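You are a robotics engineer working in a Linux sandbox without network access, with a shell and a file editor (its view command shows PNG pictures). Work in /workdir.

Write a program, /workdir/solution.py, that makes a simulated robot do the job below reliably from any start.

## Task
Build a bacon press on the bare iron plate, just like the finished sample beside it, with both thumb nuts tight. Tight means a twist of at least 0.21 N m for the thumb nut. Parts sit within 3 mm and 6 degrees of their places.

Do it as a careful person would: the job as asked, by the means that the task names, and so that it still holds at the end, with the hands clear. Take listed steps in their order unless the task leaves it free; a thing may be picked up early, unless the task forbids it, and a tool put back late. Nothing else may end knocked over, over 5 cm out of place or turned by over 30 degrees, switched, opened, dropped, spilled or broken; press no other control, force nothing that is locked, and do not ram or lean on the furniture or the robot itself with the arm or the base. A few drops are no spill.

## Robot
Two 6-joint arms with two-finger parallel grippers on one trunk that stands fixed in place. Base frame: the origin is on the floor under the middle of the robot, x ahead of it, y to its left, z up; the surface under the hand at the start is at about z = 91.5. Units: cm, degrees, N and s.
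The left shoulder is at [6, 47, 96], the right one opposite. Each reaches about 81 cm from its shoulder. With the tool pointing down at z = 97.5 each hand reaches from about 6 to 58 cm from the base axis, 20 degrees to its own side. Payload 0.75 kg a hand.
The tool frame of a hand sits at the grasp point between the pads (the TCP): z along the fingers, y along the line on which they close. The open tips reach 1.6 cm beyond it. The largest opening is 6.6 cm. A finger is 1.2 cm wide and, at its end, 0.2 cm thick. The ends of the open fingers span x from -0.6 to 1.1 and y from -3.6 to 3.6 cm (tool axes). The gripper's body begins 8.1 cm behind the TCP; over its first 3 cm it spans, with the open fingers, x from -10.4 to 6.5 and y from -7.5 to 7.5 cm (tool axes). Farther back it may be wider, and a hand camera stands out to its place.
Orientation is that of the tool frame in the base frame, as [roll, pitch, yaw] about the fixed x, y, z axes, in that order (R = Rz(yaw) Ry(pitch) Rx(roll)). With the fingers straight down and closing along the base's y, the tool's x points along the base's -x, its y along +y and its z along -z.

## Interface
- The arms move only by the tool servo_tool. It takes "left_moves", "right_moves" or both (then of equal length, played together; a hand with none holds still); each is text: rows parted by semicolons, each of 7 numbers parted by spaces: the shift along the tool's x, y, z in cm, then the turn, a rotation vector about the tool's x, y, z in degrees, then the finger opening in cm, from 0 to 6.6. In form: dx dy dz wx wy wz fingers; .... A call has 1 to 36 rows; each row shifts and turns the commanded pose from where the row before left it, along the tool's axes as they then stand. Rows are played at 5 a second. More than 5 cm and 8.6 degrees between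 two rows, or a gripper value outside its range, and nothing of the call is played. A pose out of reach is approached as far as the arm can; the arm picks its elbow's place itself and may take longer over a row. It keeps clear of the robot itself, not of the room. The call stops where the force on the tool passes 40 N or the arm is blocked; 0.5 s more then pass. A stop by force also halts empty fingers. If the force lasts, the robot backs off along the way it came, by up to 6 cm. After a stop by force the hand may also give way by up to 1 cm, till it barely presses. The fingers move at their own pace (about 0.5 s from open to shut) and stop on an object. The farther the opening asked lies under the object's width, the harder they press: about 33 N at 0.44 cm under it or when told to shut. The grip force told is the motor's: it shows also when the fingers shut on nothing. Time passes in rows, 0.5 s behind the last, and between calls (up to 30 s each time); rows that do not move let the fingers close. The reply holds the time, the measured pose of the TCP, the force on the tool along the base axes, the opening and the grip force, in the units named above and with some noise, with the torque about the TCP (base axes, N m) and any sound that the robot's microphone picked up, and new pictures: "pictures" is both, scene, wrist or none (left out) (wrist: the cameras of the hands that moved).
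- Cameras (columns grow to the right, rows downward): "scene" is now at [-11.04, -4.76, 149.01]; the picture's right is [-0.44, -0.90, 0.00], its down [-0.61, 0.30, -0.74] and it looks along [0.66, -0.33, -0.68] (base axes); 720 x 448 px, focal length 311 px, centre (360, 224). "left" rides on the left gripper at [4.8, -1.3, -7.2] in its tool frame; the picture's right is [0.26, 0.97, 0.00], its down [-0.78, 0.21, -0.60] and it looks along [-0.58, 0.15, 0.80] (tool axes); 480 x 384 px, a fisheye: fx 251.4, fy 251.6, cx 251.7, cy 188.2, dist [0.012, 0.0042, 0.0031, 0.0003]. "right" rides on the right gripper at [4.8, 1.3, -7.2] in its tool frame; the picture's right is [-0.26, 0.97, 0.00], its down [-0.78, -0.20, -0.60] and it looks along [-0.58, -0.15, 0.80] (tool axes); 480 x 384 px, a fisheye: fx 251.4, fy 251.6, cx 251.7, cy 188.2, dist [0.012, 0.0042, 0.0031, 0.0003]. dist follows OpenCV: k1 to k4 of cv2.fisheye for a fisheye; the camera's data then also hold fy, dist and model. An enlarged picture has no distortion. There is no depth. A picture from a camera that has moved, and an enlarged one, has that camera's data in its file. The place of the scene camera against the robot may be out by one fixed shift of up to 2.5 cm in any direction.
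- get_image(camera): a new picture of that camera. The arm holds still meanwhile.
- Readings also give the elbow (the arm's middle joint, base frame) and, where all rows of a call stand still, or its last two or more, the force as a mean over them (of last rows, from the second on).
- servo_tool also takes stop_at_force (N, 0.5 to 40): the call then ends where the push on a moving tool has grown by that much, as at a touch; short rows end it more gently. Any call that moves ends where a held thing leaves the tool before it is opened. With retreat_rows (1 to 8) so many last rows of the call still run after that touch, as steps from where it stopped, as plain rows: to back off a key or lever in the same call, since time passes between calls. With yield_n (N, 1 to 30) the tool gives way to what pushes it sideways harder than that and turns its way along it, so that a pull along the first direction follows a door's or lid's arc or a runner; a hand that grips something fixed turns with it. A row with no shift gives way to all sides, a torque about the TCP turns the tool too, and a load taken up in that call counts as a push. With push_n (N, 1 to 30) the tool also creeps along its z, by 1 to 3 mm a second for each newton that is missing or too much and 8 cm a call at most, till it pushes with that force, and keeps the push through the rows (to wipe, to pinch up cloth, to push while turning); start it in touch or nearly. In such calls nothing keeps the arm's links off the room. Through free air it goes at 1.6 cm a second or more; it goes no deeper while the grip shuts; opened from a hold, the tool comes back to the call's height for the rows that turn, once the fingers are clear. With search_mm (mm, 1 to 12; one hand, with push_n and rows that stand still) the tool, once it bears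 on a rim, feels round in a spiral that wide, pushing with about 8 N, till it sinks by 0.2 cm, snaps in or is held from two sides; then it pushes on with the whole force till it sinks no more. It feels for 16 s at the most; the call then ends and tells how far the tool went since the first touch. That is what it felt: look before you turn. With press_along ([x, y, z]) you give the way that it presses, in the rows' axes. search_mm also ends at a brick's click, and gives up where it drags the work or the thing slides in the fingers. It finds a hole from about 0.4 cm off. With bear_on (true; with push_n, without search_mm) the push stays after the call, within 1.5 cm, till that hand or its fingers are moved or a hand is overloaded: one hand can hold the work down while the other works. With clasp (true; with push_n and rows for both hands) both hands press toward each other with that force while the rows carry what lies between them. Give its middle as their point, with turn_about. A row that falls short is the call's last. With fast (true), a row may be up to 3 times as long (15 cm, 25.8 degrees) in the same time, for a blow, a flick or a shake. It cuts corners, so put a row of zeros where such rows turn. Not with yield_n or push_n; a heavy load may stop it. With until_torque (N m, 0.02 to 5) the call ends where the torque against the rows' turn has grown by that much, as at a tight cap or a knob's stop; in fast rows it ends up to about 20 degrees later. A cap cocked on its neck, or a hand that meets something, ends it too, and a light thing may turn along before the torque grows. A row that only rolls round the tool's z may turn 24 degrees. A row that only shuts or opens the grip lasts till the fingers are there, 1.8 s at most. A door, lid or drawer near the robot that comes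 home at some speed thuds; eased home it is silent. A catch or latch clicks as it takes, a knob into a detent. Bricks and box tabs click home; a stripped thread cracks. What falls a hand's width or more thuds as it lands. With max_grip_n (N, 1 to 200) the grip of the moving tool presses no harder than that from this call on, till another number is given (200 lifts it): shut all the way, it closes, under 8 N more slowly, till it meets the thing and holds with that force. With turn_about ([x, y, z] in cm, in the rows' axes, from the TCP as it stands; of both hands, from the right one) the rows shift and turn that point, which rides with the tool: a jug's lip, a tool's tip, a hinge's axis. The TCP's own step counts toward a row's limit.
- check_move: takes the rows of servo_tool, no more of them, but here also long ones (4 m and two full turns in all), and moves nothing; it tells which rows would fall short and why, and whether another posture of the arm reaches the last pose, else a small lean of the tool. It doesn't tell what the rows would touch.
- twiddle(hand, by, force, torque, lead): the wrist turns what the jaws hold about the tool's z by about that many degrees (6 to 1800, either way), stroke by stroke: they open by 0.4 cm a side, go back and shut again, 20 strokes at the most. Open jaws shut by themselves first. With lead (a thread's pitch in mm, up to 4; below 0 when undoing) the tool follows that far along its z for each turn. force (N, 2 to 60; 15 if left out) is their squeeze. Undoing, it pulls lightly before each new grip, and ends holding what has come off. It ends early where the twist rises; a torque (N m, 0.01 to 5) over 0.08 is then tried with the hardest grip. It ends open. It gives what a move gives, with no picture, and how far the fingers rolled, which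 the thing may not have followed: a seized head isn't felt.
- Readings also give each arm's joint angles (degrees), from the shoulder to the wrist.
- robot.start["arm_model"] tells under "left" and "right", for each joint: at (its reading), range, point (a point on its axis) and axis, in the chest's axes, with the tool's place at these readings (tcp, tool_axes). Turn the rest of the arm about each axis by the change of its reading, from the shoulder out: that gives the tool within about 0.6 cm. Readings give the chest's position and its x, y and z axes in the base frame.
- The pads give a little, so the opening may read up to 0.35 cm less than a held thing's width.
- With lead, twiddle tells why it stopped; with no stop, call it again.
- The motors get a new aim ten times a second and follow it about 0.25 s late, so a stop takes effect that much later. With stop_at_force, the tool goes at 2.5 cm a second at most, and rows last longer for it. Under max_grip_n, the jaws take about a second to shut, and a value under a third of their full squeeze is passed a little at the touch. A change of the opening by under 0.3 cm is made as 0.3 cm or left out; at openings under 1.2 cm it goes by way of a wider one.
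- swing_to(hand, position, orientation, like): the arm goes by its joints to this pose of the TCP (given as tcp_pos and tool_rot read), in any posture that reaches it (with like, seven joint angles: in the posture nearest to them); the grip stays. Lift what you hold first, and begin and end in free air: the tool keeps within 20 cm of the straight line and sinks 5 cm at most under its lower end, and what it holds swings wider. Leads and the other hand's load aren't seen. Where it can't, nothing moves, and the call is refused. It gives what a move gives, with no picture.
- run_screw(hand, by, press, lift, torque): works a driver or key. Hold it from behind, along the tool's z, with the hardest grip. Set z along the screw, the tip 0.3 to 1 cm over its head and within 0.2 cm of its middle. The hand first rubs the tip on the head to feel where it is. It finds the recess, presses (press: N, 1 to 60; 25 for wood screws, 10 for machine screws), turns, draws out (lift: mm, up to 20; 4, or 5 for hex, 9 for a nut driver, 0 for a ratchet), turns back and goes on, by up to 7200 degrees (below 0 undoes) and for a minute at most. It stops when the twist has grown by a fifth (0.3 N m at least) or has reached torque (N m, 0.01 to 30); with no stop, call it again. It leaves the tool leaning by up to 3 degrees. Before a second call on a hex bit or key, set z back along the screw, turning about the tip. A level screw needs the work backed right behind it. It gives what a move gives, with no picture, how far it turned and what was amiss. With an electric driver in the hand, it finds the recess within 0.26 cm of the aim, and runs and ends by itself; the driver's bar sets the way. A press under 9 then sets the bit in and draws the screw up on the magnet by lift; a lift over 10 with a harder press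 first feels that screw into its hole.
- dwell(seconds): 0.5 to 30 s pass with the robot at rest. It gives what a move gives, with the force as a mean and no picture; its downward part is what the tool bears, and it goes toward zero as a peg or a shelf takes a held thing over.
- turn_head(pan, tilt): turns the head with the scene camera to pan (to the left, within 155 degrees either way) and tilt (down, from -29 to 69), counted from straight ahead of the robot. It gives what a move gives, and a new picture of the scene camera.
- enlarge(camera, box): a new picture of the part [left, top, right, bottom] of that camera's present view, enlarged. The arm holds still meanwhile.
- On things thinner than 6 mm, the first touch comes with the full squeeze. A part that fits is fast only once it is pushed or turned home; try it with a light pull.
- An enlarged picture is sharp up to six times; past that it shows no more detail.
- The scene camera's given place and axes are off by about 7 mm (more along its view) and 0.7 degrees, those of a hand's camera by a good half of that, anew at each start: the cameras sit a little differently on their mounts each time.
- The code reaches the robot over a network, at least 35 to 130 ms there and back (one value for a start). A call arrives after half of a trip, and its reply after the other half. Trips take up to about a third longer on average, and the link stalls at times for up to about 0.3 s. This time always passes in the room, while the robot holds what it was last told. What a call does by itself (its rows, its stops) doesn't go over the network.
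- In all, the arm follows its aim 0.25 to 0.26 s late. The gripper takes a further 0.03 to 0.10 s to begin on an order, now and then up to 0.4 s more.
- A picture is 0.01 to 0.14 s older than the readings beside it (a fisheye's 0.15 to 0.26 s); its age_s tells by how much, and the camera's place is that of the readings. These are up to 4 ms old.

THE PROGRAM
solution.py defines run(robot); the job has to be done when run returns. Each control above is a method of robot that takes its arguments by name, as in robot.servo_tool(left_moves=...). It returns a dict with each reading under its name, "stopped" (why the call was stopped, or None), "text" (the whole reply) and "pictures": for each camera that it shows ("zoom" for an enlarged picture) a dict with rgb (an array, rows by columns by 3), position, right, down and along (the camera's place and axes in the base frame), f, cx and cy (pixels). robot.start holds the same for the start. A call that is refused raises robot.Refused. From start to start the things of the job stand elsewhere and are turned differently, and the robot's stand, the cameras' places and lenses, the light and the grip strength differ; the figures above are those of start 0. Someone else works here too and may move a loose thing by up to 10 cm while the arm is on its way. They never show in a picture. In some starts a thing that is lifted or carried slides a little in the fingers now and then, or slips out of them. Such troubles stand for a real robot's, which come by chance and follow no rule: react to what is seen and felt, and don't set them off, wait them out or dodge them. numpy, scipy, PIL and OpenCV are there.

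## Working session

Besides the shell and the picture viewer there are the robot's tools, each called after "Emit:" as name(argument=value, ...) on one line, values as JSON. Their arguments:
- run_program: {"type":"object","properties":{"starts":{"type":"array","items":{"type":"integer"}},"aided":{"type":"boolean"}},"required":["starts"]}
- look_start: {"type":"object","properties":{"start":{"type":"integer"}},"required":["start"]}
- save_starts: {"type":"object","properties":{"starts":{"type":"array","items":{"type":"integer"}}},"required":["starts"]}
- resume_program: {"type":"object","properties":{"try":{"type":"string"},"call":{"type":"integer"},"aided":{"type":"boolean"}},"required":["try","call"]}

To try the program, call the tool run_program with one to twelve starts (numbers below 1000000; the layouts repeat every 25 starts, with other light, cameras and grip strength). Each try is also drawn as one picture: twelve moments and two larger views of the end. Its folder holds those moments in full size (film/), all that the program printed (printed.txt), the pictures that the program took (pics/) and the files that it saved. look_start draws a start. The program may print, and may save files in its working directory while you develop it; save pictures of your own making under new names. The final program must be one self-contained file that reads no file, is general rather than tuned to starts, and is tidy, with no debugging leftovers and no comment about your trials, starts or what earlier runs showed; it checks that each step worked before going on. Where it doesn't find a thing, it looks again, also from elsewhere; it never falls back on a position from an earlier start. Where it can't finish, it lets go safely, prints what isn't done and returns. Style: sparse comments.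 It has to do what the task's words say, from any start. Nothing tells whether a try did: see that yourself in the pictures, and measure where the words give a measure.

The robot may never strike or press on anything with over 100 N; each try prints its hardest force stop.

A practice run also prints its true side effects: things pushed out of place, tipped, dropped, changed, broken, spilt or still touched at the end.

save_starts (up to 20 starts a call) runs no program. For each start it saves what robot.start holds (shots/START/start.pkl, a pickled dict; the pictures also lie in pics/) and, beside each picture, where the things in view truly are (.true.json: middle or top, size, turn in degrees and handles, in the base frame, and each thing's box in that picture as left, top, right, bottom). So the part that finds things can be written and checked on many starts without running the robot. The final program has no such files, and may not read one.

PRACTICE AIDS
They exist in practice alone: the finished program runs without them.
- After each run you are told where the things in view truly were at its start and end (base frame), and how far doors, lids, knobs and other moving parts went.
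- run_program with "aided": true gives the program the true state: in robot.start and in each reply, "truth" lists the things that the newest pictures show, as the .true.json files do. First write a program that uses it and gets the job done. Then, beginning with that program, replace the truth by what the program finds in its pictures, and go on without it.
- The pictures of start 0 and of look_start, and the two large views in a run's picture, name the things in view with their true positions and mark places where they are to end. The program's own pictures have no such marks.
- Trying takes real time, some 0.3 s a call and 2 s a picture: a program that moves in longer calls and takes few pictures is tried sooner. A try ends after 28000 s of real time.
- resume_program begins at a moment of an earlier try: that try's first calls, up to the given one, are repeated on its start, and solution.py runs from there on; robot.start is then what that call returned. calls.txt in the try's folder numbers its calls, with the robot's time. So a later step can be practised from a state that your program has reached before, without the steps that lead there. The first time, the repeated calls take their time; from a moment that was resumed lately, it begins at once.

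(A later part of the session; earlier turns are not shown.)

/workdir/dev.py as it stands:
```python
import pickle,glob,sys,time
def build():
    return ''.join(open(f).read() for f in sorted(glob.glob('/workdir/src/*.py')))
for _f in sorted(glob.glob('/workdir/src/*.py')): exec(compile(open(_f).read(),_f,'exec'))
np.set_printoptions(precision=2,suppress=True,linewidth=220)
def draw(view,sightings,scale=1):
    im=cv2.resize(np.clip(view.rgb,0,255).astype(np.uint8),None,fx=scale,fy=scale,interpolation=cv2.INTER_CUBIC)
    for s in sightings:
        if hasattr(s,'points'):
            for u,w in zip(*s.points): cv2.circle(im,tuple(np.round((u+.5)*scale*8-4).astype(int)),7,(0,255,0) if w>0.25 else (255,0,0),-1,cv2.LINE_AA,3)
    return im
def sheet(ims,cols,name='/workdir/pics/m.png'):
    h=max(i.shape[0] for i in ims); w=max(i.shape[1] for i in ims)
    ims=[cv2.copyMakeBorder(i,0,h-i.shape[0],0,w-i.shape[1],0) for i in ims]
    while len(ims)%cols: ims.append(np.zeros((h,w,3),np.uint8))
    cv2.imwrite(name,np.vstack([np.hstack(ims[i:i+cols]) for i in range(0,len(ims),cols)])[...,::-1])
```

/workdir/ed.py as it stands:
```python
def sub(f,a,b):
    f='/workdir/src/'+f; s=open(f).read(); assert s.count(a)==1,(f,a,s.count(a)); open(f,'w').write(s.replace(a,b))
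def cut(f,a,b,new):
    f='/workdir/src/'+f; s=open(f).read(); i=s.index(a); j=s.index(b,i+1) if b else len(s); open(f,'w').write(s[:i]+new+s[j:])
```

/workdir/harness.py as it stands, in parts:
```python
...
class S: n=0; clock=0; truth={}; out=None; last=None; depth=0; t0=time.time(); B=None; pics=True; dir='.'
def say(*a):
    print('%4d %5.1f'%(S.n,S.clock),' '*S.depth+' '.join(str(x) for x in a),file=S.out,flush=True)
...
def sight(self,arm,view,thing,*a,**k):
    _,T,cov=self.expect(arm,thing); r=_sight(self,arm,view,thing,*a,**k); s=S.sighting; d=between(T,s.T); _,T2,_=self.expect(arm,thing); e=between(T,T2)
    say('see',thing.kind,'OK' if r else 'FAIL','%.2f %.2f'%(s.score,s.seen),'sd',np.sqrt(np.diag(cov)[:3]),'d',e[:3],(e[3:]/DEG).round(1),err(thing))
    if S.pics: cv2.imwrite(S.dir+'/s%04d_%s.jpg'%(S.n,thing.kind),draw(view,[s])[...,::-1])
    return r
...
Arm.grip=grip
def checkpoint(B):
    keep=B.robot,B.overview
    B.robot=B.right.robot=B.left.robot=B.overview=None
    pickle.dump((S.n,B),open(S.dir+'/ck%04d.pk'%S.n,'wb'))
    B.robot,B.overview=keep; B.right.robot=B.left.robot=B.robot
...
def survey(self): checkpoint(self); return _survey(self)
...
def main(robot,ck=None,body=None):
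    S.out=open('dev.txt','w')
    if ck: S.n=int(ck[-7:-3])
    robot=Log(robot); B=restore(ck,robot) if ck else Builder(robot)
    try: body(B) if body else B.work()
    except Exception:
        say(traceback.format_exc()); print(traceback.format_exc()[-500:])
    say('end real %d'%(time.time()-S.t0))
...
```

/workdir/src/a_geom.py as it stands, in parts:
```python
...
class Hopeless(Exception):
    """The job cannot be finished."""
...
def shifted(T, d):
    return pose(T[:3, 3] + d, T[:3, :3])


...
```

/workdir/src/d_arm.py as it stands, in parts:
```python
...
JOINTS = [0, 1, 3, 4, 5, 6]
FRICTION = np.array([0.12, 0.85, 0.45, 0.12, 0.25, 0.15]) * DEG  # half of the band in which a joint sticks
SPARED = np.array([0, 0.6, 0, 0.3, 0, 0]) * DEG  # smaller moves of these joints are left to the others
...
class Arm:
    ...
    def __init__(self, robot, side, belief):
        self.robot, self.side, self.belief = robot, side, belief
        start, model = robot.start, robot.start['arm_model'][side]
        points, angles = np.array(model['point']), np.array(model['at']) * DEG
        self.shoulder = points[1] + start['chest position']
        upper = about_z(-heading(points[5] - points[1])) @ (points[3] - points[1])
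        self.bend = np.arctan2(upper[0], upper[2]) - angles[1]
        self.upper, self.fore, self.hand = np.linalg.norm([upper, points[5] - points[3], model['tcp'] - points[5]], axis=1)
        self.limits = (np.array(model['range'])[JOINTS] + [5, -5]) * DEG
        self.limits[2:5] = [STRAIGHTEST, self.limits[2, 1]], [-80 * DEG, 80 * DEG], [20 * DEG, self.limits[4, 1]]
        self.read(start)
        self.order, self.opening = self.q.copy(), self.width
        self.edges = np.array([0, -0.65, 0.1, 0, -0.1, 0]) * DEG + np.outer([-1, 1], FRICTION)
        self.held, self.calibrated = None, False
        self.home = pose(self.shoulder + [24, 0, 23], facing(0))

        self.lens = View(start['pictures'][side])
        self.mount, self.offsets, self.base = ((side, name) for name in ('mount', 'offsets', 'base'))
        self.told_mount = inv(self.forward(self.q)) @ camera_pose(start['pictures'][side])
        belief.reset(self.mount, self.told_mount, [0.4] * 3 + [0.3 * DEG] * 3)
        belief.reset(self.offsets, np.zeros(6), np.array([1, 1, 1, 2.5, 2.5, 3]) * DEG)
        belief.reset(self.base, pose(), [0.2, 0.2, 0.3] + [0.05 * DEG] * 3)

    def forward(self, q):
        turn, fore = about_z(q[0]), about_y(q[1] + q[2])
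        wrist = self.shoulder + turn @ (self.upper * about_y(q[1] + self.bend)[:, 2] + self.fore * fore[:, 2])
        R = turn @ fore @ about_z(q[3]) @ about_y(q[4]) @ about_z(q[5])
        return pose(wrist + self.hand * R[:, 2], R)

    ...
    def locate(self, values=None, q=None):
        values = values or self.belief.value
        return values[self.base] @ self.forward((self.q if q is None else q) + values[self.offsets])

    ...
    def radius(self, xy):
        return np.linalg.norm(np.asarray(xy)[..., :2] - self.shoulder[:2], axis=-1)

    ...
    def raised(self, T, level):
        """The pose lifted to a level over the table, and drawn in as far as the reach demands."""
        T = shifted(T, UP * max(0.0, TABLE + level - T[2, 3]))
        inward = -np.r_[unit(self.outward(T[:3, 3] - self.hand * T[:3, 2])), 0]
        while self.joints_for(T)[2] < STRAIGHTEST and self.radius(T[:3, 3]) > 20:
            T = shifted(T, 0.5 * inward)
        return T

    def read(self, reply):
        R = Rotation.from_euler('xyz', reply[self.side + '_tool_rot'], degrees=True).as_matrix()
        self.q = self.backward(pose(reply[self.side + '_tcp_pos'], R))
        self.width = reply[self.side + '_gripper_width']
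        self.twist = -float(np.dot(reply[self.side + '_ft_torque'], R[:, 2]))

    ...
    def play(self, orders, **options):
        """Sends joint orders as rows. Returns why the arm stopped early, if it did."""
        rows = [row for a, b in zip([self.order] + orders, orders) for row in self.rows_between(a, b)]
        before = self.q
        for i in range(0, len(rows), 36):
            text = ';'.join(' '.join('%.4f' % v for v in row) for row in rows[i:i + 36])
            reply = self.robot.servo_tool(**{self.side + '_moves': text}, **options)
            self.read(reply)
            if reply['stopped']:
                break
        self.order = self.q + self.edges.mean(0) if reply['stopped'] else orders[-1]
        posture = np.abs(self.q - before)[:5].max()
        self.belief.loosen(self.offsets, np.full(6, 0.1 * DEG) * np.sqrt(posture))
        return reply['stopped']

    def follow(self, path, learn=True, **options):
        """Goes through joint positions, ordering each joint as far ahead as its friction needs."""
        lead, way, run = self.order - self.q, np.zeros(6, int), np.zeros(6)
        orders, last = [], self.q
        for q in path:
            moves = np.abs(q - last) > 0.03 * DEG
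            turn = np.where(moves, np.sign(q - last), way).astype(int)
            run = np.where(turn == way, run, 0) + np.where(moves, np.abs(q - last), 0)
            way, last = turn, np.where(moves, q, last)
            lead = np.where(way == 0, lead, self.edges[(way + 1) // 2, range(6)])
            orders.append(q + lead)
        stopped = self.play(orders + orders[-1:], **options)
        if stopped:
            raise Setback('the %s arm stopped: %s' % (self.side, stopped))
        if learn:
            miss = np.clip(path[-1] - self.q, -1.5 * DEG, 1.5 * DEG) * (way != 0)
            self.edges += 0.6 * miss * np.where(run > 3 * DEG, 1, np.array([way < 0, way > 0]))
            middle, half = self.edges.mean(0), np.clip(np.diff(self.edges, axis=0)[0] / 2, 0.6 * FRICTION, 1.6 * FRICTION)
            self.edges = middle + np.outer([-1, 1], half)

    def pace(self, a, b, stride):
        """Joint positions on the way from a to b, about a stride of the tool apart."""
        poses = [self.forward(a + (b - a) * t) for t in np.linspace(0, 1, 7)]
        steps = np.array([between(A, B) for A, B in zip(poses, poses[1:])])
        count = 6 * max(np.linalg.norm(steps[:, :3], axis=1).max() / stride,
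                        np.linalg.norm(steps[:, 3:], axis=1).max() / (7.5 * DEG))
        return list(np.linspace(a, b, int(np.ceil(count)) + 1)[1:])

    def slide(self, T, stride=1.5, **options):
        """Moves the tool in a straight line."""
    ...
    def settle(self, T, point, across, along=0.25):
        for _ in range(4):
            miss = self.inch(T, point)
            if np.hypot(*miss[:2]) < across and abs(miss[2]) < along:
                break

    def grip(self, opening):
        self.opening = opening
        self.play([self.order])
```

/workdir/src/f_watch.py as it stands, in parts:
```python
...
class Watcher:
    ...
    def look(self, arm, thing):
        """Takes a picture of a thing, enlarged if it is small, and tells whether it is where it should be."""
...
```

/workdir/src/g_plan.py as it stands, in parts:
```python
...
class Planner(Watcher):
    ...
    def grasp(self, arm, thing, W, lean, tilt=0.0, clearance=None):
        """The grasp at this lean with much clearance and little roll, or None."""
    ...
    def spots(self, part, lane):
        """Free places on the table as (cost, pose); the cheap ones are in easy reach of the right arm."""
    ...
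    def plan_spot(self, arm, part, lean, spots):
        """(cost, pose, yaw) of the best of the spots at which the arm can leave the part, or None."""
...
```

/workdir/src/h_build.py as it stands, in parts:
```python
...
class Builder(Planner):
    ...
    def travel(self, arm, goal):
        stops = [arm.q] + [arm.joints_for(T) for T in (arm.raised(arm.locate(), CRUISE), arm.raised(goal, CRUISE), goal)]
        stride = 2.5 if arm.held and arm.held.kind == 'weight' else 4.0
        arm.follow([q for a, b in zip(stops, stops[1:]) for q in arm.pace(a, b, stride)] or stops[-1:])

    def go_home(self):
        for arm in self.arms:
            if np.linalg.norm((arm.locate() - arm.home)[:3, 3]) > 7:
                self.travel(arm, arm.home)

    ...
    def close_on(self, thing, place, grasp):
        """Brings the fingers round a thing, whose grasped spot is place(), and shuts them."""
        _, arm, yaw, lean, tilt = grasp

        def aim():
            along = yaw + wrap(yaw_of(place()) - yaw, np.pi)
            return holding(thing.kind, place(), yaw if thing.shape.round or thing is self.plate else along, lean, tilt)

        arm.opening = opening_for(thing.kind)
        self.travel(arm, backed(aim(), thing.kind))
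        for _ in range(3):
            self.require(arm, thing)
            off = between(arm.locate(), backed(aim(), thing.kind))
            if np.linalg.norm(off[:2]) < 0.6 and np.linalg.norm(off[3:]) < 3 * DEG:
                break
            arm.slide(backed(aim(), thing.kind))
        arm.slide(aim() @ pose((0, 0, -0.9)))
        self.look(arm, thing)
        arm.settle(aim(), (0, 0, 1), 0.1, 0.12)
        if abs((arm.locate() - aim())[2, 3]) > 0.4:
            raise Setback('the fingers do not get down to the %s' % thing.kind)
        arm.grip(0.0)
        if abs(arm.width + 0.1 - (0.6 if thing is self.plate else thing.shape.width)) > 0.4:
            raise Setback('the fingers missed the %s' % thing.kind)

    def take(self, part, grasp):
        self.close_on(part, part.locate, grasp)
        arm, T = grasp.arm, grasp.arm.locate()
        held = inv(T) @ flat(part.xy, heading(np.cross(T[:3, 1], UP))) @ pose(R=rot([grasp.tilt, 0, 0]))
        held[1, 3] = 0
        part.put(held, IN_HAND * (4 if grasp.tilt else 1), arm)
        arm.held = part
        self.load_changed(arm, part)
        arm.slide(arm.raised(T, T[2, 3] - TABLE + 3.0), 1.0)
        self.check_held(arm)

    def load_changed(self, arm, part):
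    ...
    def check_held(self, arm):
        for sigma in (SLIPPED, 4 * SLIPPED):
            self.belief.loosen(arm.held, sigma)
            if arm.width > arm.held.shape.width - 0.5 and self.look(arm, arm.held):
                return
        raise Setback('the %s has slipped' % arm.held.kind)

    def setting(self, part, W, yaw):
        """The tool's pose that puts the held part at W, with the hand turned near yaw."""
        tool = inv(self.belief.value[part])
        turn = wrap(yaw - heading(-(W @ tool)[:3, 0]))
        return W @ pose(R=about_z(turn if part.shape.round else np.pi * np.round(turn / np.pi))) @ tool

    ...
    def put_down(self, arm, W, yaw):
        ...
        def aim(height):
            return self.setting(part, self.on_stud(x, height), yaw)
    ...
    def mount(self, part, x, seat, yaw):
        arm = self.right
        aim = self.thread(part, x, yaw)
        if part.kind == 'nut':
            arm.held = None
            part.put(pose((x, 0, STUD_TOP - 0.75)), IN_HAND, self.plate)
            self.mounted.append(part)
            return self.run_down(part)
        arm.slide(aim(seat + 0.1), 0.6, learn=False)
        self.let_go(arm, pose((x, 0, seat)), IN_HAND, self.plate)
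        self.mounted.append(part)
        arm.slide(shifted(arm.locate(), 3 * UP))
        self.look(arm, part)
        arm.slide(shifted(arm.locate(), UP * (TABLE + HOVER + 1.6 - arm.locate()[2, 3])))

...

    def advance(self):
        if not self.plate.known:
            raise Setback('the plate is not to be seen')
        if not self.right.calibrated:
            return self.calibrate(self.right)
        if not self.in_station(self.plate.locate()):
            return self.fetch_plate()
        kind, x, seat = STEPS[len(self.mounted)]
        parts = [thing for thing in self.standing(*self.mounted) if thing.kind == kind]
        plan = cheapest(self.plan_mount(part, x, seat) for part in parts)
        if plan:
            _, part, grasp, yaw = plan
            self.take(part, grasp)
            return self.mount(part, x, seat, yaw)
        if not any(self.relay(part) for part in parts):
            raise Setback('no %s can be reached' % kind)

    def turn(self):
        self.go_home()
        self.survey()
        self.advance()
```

```bash
cd /workdir && python3 - <<'E'
from ed import *
cut('d_arm.py','FRICTION =','SPARED','''STICKING = np.array([[-0.12, 0, -0.3, -0.12, -0.35, -0.15], [0.12, 0.15, 0.65, 0.12, 0.15, 0.15]]) * DEG
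SAG = 0.048 * DEG  # what the shoulder needs on top of that to lift the arm, for each cm of reach
''')
sub('d_arm.py',"        self.edges = np.array([0, -0.65, 0.1, 0, -0.1, 0]) * DEG + np.outer([-1, 1], FRICTION)\n","        self.learnt = np.zeros((2, 6))\n")
sub('d_arm.py',"self.order = self.q + self.edges.mean(0) if","self.order = self.q + self.band(self.q).mean(0) if")
sub('d_arm.py',"    def follow(self",'''    def band(self, q):
        """How far ahead each joint must be ordered to move down (first row) or up (second row)."""
        band = STICKING + self.learnt
        band[0, 1] -= SAG * self.radius(self.forward(q)[:3, 3])
        return band

    def follow(self''')
sub('d_arm.py',"self.edges[(way + 1) // 2, range(6)]","self.band(q)[(way + 1) // 2, range(6)]")
cut('d_arm.py',"            self.edges += 0.6","    def pace",'''            self.learnt += 0.5 * miss * np.where(np.array([way < 0, way > 0]), 1, 0.7 * (run > 1.5 * DEG))
            middle, spread = self.learnt.mean(0), np.diff(self.learnt, axis=0) / 2
            self.learnt = middle + np.array([[-1], [1]]) * np.clip(spread, *np.outer([-0.1, 0.3], [1, 3, 2, 1, 1, 1]) * DEG)

''')
sub('d_arm.py','''            if np.hypot(*miss[:2]) < across and abs(miss[2]) < along:
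                break
''','''            if np.hypot(*miss[:2]) < across and abs(miss[2]) < along:
                break
        return miss
''')
sub('h_build.py',"""        arm.follow([q for a, b in zip(stops, stops[1:]) for q in arm.pace(a, b, stride)] or stops[-1:])
""","""        path = [arm.q] + [q for a, b in zip(stops, stops[1:]) for q in arm.pace(a, b, stride)]
        arm.follow(path[1:-1] + [path[-1] + (path[-2:][0] - path[-1]) * share for share in (0.4, 0.12, 0)])
""")
sub('h_build.py',"""        arm.settle(aim(), (0, 0, 1), 0.1, 0.12)
        if abs((arm.locate() - aim())[2, 3]) > 0.4:
""","""        slack = 0.5 if thing is self.plate else 0.2
        if arm.settle(aim(), (0, 0, 1), 0.7 * slack, slack)[2] > 2 * slack:
""")
sub('h_build.py',"        arm.held = part\n","        arm.held, arm.lean = part, grasp.lean\n")
sub('d_arm.py',"self.held, self.calibrated = None, False","self.held, self.lean, self.calibrated = None, 0.0, False")
sub('h_build.py',"""        self.check_held(arm)
        arm.slide(self.setting(part, shifted(W, 0.5""","""        self.look(arm, part)
        arm.slide(self.setting(part, shifted(W, 0.5""")
sub('h_build.py',"""    def advance(self):
""","""    def recover(self):
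        \"\"\"Frees the hands after a setback, keeping hold of what they still carry.\"\"\"
        for arm in self.arms:
            if arm.held and arm.width < arm.held.shape.width - 0.5:
                arm.held.known, arm.held.carrier, arm.held = False, None, None
            if not arm.held and not arm.opening:
                arm.grip(min(6.6, arm.width + 1.6))
            if arm.locate()[2, 3] < TABLE + HOVER + 2:
                arm.slide(arm.raised(arm.locate(), HOVER + 3), learn=False)

    def set_aside(self, arm):
        plan = self.plan_spot(arm, arm.held, arm.lean, self.spots(arm.held, ()))
        if not plan:
            raise Hopeless('there is no place for the %s' % arm.held.kind)
        self.put_down(arm, *plan[1:])

    def advance(self):
        for arm in self.arms:
            if arm.held:
                return self.set_aside(arm)
""")
cut('h_build.py','    def turn(self)',None,'''    def work(self):
        setbacks, troubled = 0, False
        for _ in range(70):
            try:
                if troubled:
                    self.recover()
                troubled = False
                self.go_home()
                if len(self.tight) == 2:
                    return
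                self.survey()
                self.advance()
            except Setback as setback:
                print('Setback: %s.' % setback)
                setbacks, troubled = setbacks + 1, True
                if setbacks > 5:
                    break
        raise Hopeless('too many setbacks')
''')
E
python3 - <<'E'
s=open('/workdir/harness.py').read()
s=s.replace("def checkpoint(B):","_print=print\ndev.print=lambda *a: (say('PRINT',*a),_print(*a))\ndef checkpoint(B):")
s=s.replace("    say('see',thing.kind","    if s.score>0 or not a: say('see',thing.kind").replace("if S.pics: cv2.imwrite(S.dir+'/s%04d","if S.pics and s.score>0: cv2.imwrite(S.dir+'/s%04d")
s=s.replace("print(traceback.format_exc()[-500:])","print(traceback.format_exc()[-160:])")
open('/workdir/harness.py','w').write(s)
E
cat > solution.py <<'E'
import sys; sys.path.insert(0,'/workdir')
from harness import *
def run(robot): main(robot)
E
python3 -c "import harness"
```

```text
(no output)
```

Emit:
run_program(starts=[0,15,21], aided=true)

```text
start 0: the program ran to its end; ended at 615 s after 481 calls; force stops 0; side effects: bp grip is still touched; picture: runs/014_start0/film.png
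truly, at the start (base frame, cm): bacon press plate middle [43.5, -14.9, 96.9], turned -96.0 degrees; press weight middle [44.0, 5.0, 92.1], turned -83.0 degrees; copper heat shield middle [34.7, 2.7, 92.0], turned -102.0 degrees; walnut grip middle [47.5, -32.3, 92.5], turned -88.0 degrees; steel spacer middle [40.0, -38.7, 93.2], turned 83.0 degrees; brass ferrule middle [51.5, -44.5, 92.3], turned -129.0 degrees; steel spacer middle [39.4, -27.7, 93.2], turned -180.0 degrees; brass ferrule middle [59.8, -34.3, 92.3], turned 13.0 degrees; thumb nut middle [33.8, -9.4, 92.2], turned -110.0 degrees; thumb nut middle [33.6, -24.9, 92.2], turned -91.0 degrees
truly, at the end (base frame, cm): bacon press plate middle [42.7, -24.8, 96.9], turned -95.0 degrees; press weight middle [42.6, -24.8, 93.3], turned -95.0 degrees; copper heat shield middle [42.6, -24.9, 97.0], turned -96.0 degrees; walnut grip middle [48.6, -24.6, 104.9], turned 84.0 degrees; steel spacer middle [43.1, -20.2, 95.6], turned -148.0 degrees; brass ferrule middle [42.2, -29.5, 98.3], turned -107.0 degrees; steel spacer middle [42.3, -29.6, 95.6], turned -49.0 degrees; brass ferrule middle [43.2, -20.1, 98.3], turned 36.0 degrees; thumb nut middle [33.8, -9.4, 92.2], turned -110.0 degrees; thumb nut middle [33.6, -24.9, 92.2], turned -91.0 degrees; finished sample press middle [56.5, 2.5, 97.1], turned -90.0 degrees; serving platter middle [78.0, -6.0, 92.9], turned -90.0 degrees
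Setback: the plate is not where it was.
Setback: the plate is not where it was.
Setback: the plate is not where it was.
Setback: the plate is not where it was.
Setback: the plate is not where it was.
Setback: the plate is not where it was.
                           ~~~~~~^^
  File "/workdir/src/h_build.py", line 248, in work
    raise Hopeless('too many setbacks')
dev.Hopeless: too many setbacks

start 15: the program ran to its end; ended at 99 s after 68 calls; force stops 6, the hardest at 40 N; side effects: bp weight is still touched; picture: runs/014_start15/film.png
truly, at the start (base frame, cm): bacon press plate middle [46.4, -12.1, 96.9], turned -90.0 degrees; press weight middle [44.9, 7.7, 92.1], turned -92.0 degrees; copper heat shield middle [35.5, 9.2, 92.0], turned 105.0 degrees; walnut grip middle [59.3, -23.0, 92.5], turned -74.0 degrees; steel spacer middle [42.4, -37.7, 93.2], turned -109.0 degrees; brass ferrule middle [55.4, -7.5, 92.3], turned 61.0 degrees; steel spacer middle [48.9, -41.4, 93.2], turned -26.0 degrees; brass ferrule middle [34.4, -25.0, 92.3], turned -135.0 degrees; thumb nut middle [35.0, -2.3, 92.2], turned -139.0 degrees; thumb nut middle [36.7, -10.7, 92.2], turned -43.0 degrees
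truly, at the end (base frame, cm): bacon press plate middle [43.9, -24.5, 96.9], turned -75.0 degrees; press weight middle [38.9, 0.5, 93.5], turned -93.0 degrees; copper heat shield middle [35.3, 9.2, 92.0], turned 104.0 degrees; walnut grip middle [59.3, -23.0, 92.5], turned -74.0 degrees; steel spacer middle [41.9, -42.2, 93.2], turned -109.0 degrees; brass ferrule middle [55.4, -7.5, 92.3], turned 61.0 degrees; steel spacer middle [48.9, -41.4, 93.2], turned -26.0 degrees; brass ferrule middle [34.4, -25.0, 92.3], turned -135.0 degrees; thumb nut middle [35.0, -2.3, 92.2], turned -139.0 degrees; thumb nut middle [36.7, -10.7, 92.2], turned -43.0 degrees; finished sample press middle [56.5, 7.5, 97.1], turned -90.0 degrees; serving platter middle [78.0, -1.0, 92.9], turned -90.0 degrees
Setback: the right arm stopped: stopped in row 5 (right hand): the force on the tool passed its limit at 40 N (the readings are from after the stop); the commanded pose is now the measured one.
Setback: the right arm stopped: stopped in row 4 (right hand): the force on the tool passed its limit at 40 N (the readings are from after the stop); the commanded pose is now the measured one.
Setback: the right arm stopped: stopped in row 3 (right hand): the force on the tool passed its limit at 40 N (the readings are from after the stop); the commanded pose is now the measured one.
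Setback: the right arm stopped: stopped in row 6 (right hand): the force on the tool passed its limit at 40 N (the readings are from after the stop); the commanded pose is now the measured one.
Setback: the right arm stopped: stopped in row 7 (right hand): the force on the tool passed its limit at 40 N (the readings are from after the stop); the commanded pose is now the measured one.
Setback: the right arm stopped: stopped in row 6 (right hand): the force on the tool passed its limit at 40 N (the readings are from after the stop); the commanded pose is now the measured one.
                           ~~~~~~^^
  File "/workdir/src/h_build.py", line 248, in work
    raise Hopeless('too many setbacks')
dev.Hopeless: too many setbacks

start 21: the program ran to its end; ended at 113 s after 82 calls; force stops 4, the hardest at 40 N; side effects: bp weight is still touched; picture: runs/014_start21/film.png
truly, at the start (base frame, cm): bacon press plate middle [46.9, -16.9, 96.9], turned -81.0 degrees; press weight middle [46.0, 5.5, 92.1], turned -98.0 degrees; copper heat shield middle [35.8, 4.8, 92.0], turned -98.0 degrees; walnut grip middle [50.3, -35.6, 92.5], turned -118.0 degrees; steel spacer middle [36.4, -19.3, 93.2], turned 161.0 degrees; brass ferrule middle [39.5, -35.4, 92.3], turned -44.0 degrees; steel spacer middle [58.4, -22.7, 93.2], turned -47.0 degrees; brass ferrule middle [37.9, -30.7, 92.3], turned -95.0 degrees; thumb nut middle [35.0, -12.3, 92.2], turned -169.0 degrees; thumb nut middle [35.6, -25.4, 92.2], turned -145.0 degrees
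truly, at the end (base frame, cm): bacon press plate middle [48.3, -33.9, 96.9], turned -81.0 degrees; press weight middle [40.0, -1.2, 95.9], turned -95.0 degrees; copper heat shield middle [35.8, 4.8, 92.0], turned -98.0 degrees; walnut grip middle [52.9, -55.5, 92.5], turned -180.0 degrees; steel spacer middle [36.4, -19.3, 93.2], turned 161.0 degrees; brass ferrule middle [39.5, -35.4, 92.3], turned -44.0 degrees; steel spacer middle [58.4, -22.7, 93.2], turned -47.0 degrees; brass ferrule middle [37.9, -30.7, 92.3], turned -95.0 degrees; thumb nut middle [35.0, -12.3, 92.2], turned -169.0 degrees; thumb nut middle [35.6, -25.4, 92.2], turned -145.0 degrees; finished sample press middle [56.5, 2.5, 97.1], turned -90.0 degrees; serving platter middle [78.0, -6.0, 92.9], turned -90.0 degrees
Setback: the grip is not where it was.
Setback: the right arm stopped: stopped in row 6 (right hand): the force on the tool passed its limit at 40 N (the readings are from after the stop); the commanded pose is now the measured one.
Setback: the right arm stopped: stopped in row 8 (right hand): the arm was blocked; the commanded pose is now the measured one.
Setback: the right arm stopped: stopped in row 6 (right hand): the force on the tool passed its limit at 40 N (the readings are from after the stop); the commanded pose is now the measured one.
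Setback: the right arm stopped: stopped in row 6 (right hand): the force on the tool passed its limit at 40 N (the readings are from after the stop); the commanded pose is now the measured one.
Setback: the right arm stopped: stopped in row 6 (right hand): the force on the tool passed its limit at 40 N (the readings are from after the stop); the commanded pose is now the measured one.
                           ~~~~~~^^
  File "/workdir/src/h_build.py", line 248, in work
    raise Hopeless('too many setbacks')
dev.Hopeless: too many setbacks
```

```bash
cd /workdir; sed -n '/take weight/,$p' runs/014_start15/dev.txt | cut -c1-170 | head -42; echo; sed -n '/take weight/,$p' runs/014_start21/dev.txt | cut -c1-170 | head -30
```

```text
  54  75.6 take weight[45.1  8.1] (4.33,right,1.54,0.79,-0.00)
  55  84.1  go r 23 [44.84  5.17 95.7 ] miss [-0.18  0.07 -0.22] [ 0.3  0.1  0.1 -0.6 -0.   0.3] F [4. 3. 6.] w 6.59
  56  84.1  see weight OK 0.76 0.97 sd [0.38 0.54 0.38] d [-0.09  0.03 -0.17] [ 0.1  0.2 -0.2] true [44.9  7.7 92.1] err [0.19 0.34 0.  ] yaw 0.3 tilt 0/0.0
  57  85.7  go r 2 [45.27  6.83 94.06] miss [ 0.21 -0.   -0.09] [ 0.   0.3 -0.6 -0.8  0.1  0.4] F [-17. -17.  -2.] w 6.59
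  58  85.7  see weight OK 0.66 0.95 sd [0.13 0.08 0.1 ] d [-0.02 -0.02  0.05] [-0.  0.  0.] true [44.9  7.7 92.1] err [0.2  0.34 0.  ] yaw 0.3 tilt 0/0.0
  59  87.1  go r 2 [45.12  7.46 93.45] miss [ 0.03 -0.01 -0.06] [ 0.1  0.1 -0.2 -0.6  0.   0.4] F [-15. -15.  -1.] w 6.59
  60  88.6  grip 0.0 w 5.18 25.6 moved [-0.01  0.05  0.01]
  61  90.1  go r 4 [44.99  7.21 94.96] miss [-0.12 -0.3  -1.51] [-0.   0.9  0.4 -0.6  0.6  0.2] F [ -1.  -2. -14.] w 5.18
  62  90.1  see weight OK 0.63 0.80 sd [0.18 0.15 0.34] d [-0.12  0.01 -0.05] [ 0.4 -0.4  0.3] true [44.8  7.4 93.6] err [0.21 0.4  0.02] yaw 0.6 tilt 2/1.9
  62  90.1 put_down right T[ 54.  -48.   91.5] 0.79
  63  91.9  STOPPED stopped in row 5 (right hand): the force on the tool passed its limit at 40 N (the readings are from after the stop); the commanded pose is now the me
  63  91.9  go r 40 [44.2   6.23 96.26] miss [-9.48 54.53  0.26] [ 62.8  35.  -62.4 -21.8  14.   44. ] F [ 4.  3. -0.] w 5.18
  63  91.9 PRINT Setback: the right arm stopped: stopped in row 5 (right hand): the force on the tool passed its limit at 40 N (the readings are from after the stop); the
  63  91.9 recover
  64  93.1  STOPPED stopped in row 4 (right hand): the force on the tool passed its limit at 40 N (the readings are from after the stop); the commanded pose is now the me
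  64  93.1  go r 8 [43.61  5.51 95.06] miss [  1.82   1.81 -11.64] [ 0.   8.9  5.1  1.4 -9.4 -5.5] F [-1. -2. -1.] w 5.18
  64  93.1 PRINT Setback: the right arm stopped: stopped in row 4 (right hand): the force on the tool passed its limit at 40 N (the readings are from after the stop); the
  64  93.1 recover
  65  94.3  STOPPED stopped in row 3 (right hand): the force on the tool passed its limit at 40 N (the readings are from after the stop); the commanded pose is now the me
  65  94.3  go r 9 [43.13  4.84 93.97] miss [  2.28   2.24 -12.73] [ -0.   10.3   4.9   1.6 -11.2  -6.5] F [-6. -6. -4.] w 5.18
  65  94.3 PRINT Setback: the right arm stopped: stopped in row 3 (right hand): the force on the tool passed its limit at 40 N (the readings are from after the stop); the
  65  94.3 recover
  66  95.8  STOPPED stopped in row 6 (right hand): the force on the tool passed its limit at 40 N (the readings are from after the stop); the commanded pose is now the me
  66  95.8  go r 9 [42.03  3.76 94.03] miss [  1.66   1.82 -12.67] [-0.   9.5  6.2  1.5 -9.9 -6. ] F [ 0.  2. -3.] w 5.18
  66  95.8 PRINT Setback: the right arm stopped: stopped in row 6 (right hand): the force on the tool passed its limit at 40 N (the readings are from after the stop); the
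  66  95.8 recover
  67  97.7  STOPPED stopped in row 7 (right hand): the force on the tool passed its limit at 40 N (the readings are from after the stop); the commanded pose is now the me
  67  97.7  go r 9 [40.65  2.07 94.62] miss [  1.37   1.21 -12.08] [-0.   8.8  6.2  0.1 -7.7 -4.2] F [ 5.  4. -1.] w 5.18
  67  97.7 PRINT Setback: the right arm stopped: stopped in row 7 (right hand): the force on the tool passed its limit at 40 N (the readings are from after the stop); the
  67  97.7 recover
  68  99.4  STOPPED stopped in row 6 (right hand): the force on the tool passed its limit at 40 N (the readings are from after the stop); the commanded pose is now the me
  68  99.4  go r 9 [39.47  0.7  94.92] miss [  1.59   1.52 -11.78] [-0.   8.9  6.  -0.1 -8.5 -4.6] F [4. 4. 0.] w 5.18
  68  99.4 PRINT Setback: the right arm stopped: stopped in row 6 (right hand): the force on the tool passed its limit at 40 N (the readings are from after the stop); the
  68  99.4 Traceback (most recent call last):
  File "/workdir/harness.py", line 116, in main
    try: body(B) if body else B.work()
                              ~~~~~~^^
  File "/workdir/src/h_build.py", line 248, in work
    raise Hopeless('too many setbacks')
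dev.Hopeless: too many setbacks

  68  99.4 end real 182

  65  88.7 take weight[47.   5.7] (4.08,right,1.42,0.79,-0.00)
  66  95.8  go r 22 [46.09  3.29 95.63] miss [-0.47  0.49 -0.3 ] [ 0.7  0.5 -0.5 -0.7  0.2  0.6] F [3. 2. 5.] w 6.58
  67  95.8  see weight OK 0.63 0.93 sd [0.37 0.55 0.38] d [-0.16  0.02  0.17] [-0.4 -0.  -0.4] true [46.   5.5 92.1] err [0.88 0.13 0.  ] yaw -0.9 tilt 0/0.0
  68  97.0  go r 1 [46.24  2.95 96.47] miss [-0.19  0.25  0.54] [ 0.3 -0.4 -0.2 -0.3 -0.1  0.3] F [13. 13. -1.] w 6.58
  69  97.0  see weight OK 0.68 0.87 sd [0.12 0.07 0.09] d [-0.02 -0.02  0.01] [-0.1  0.   0. ] true [46.   5.5 92.1] err [0.88 0.12 0.  ] yaw -0.8 tilt 0/0.0
  70  98.2  go r 1 [46.35  2.75 95.55] miss [-0.08  0.06 -0.37] [ 0.1  0.4 -0.1 -0.   0.1  0.2] F [-1. -1.  3.] w 6.58
  71  98.2  see weight OK 0.62 0.95 sd [0.09 0.05 0.07] d [-0.  0.  0.] [-0.  0. -0.] true [46.   5.5 92.1] err [0.88 0.13 0.  ] yaw -0.9 tilt 0/0.0
  72  99.6  go r 2 [46.56  4.45 93.89] miss [-0.14  0.01 -0.26] [ 0.2  0.1  0.2 -0.7 -0.1  0.5] F [-15. -14.  -1.] w 6.58
  73  99.6  see weight OK 0.57 0.90 sd [0.08 0.06 0.08] d [-0.    0.01  0.02] [-0.  0. -0.] true [46.   5.5 92.1] err [0.88 0.13 0.  ] yaw -0.9 tilt 0/0.0
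  74 101.0  go r 2 [46.9   4.99 93.47] miss [ 0.1  -0.08 -0.05] [-0.1  0.1 -0.2 -0.3  0.1  0.3] F [-15. -14.   0.] w 6.58
  75 102.4  grip 0.0 w 5.17 22.2 moved [0.01 0.04 0.04]
  76 103.9  go r 3 [46.73  4.63 94.02] miss [-0.18 -0.4  -2.49] [ 0.1  1.3  1.2 -0.9 -0.1  0.2] F [  4.   3. -16.] w 5.17
  77 103.9  see weight OK 0.56 0.76 sd [0.18 0.15 0.34] d [-0.11 -0.01 -0.09] [-0.  -0.7 -0.2] true [45.8  5.  92.6] err [0.94 0.24 0.03] yaw -1.0 tilt 2/1.9
  77 103.9 put_down right T[ 44.  -12.   91.5] 1.96
  78 105.8  STOPPED stopped in row 6 (right hand): the force on the tool passed its limit at 40 N (the readings are from after the stop); the commanded pose is now the me
  78 105.8  go r 21 [45.99  4.11 97.98] miss [ 1.82 16.57  1.98] [ 18.1  14.1 -31.  -17.8 -13.3  56.7] F [3. 3. 1.] w 5.17
  78 105.8 PRINT Setback: the right arm stopped: stopped in row 6 (right hand): the force on the tool passed its limit at 40 N (the readings are from after the stop); the
  78 105.8 recover
  79 107.8  STOPPED stopped in row 8 (right hand): the arm was blocked; the commanded pose is now the measured one
  79 107.8  go r 7 [44.94  2.87 99.22] miss [ 0.72  0.51 -7.48] [ 0.   5.7  2.2 -0.2 -2.  -0.6] F [4. 2. 0.] w 5.17
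  79 107.8 PRINT Setback: the right arm stopped: stopped in row 8 (right hand): the arm was blocked; the commanded pose is now the measured one.
  79 107.8 recover
  80 109.5  STOPPED stopped in row 6 (right hand): the force on the tool passed its limit at 40 N (the readings are from after the stop); the commanded pose is now the me
  80 109.5  go r 6 [43.75  1.62 98.06] miss [ 0.94  0.86 -8.64] [ 0.1  6.7  3.1 -0.2 -3.7 -1.4] F [ 5.  5. -1.] w 5.17
  80 109.5 PRINT Setback: the right arm stopped: stopped in row 6 (right hand): the force on the tool passed its limit at 40 N (the readings are from after the stop); the
  80 109.5 recover
  81 111.3  STOPPED stopped in row 6 (right hand): the force on the tool passed its limit at 40 N (the readings are from after the stop); the commanded pose is now the me
  81 111.3  go r 7 [42.5   0.28 97.18] miss [ 1.24  1.12 -9.52] [-0.   8.   2.9  0.1 -4.4 -2.2] F [6. 5. 0.] w 5.17
  81 111.3 PRINT Setback: the right arm stopped: stopped in row 6 (right hand): the force on the tool passed its limit at 40 N (the readings are from after the stop); the
  81 111.3 recover
```

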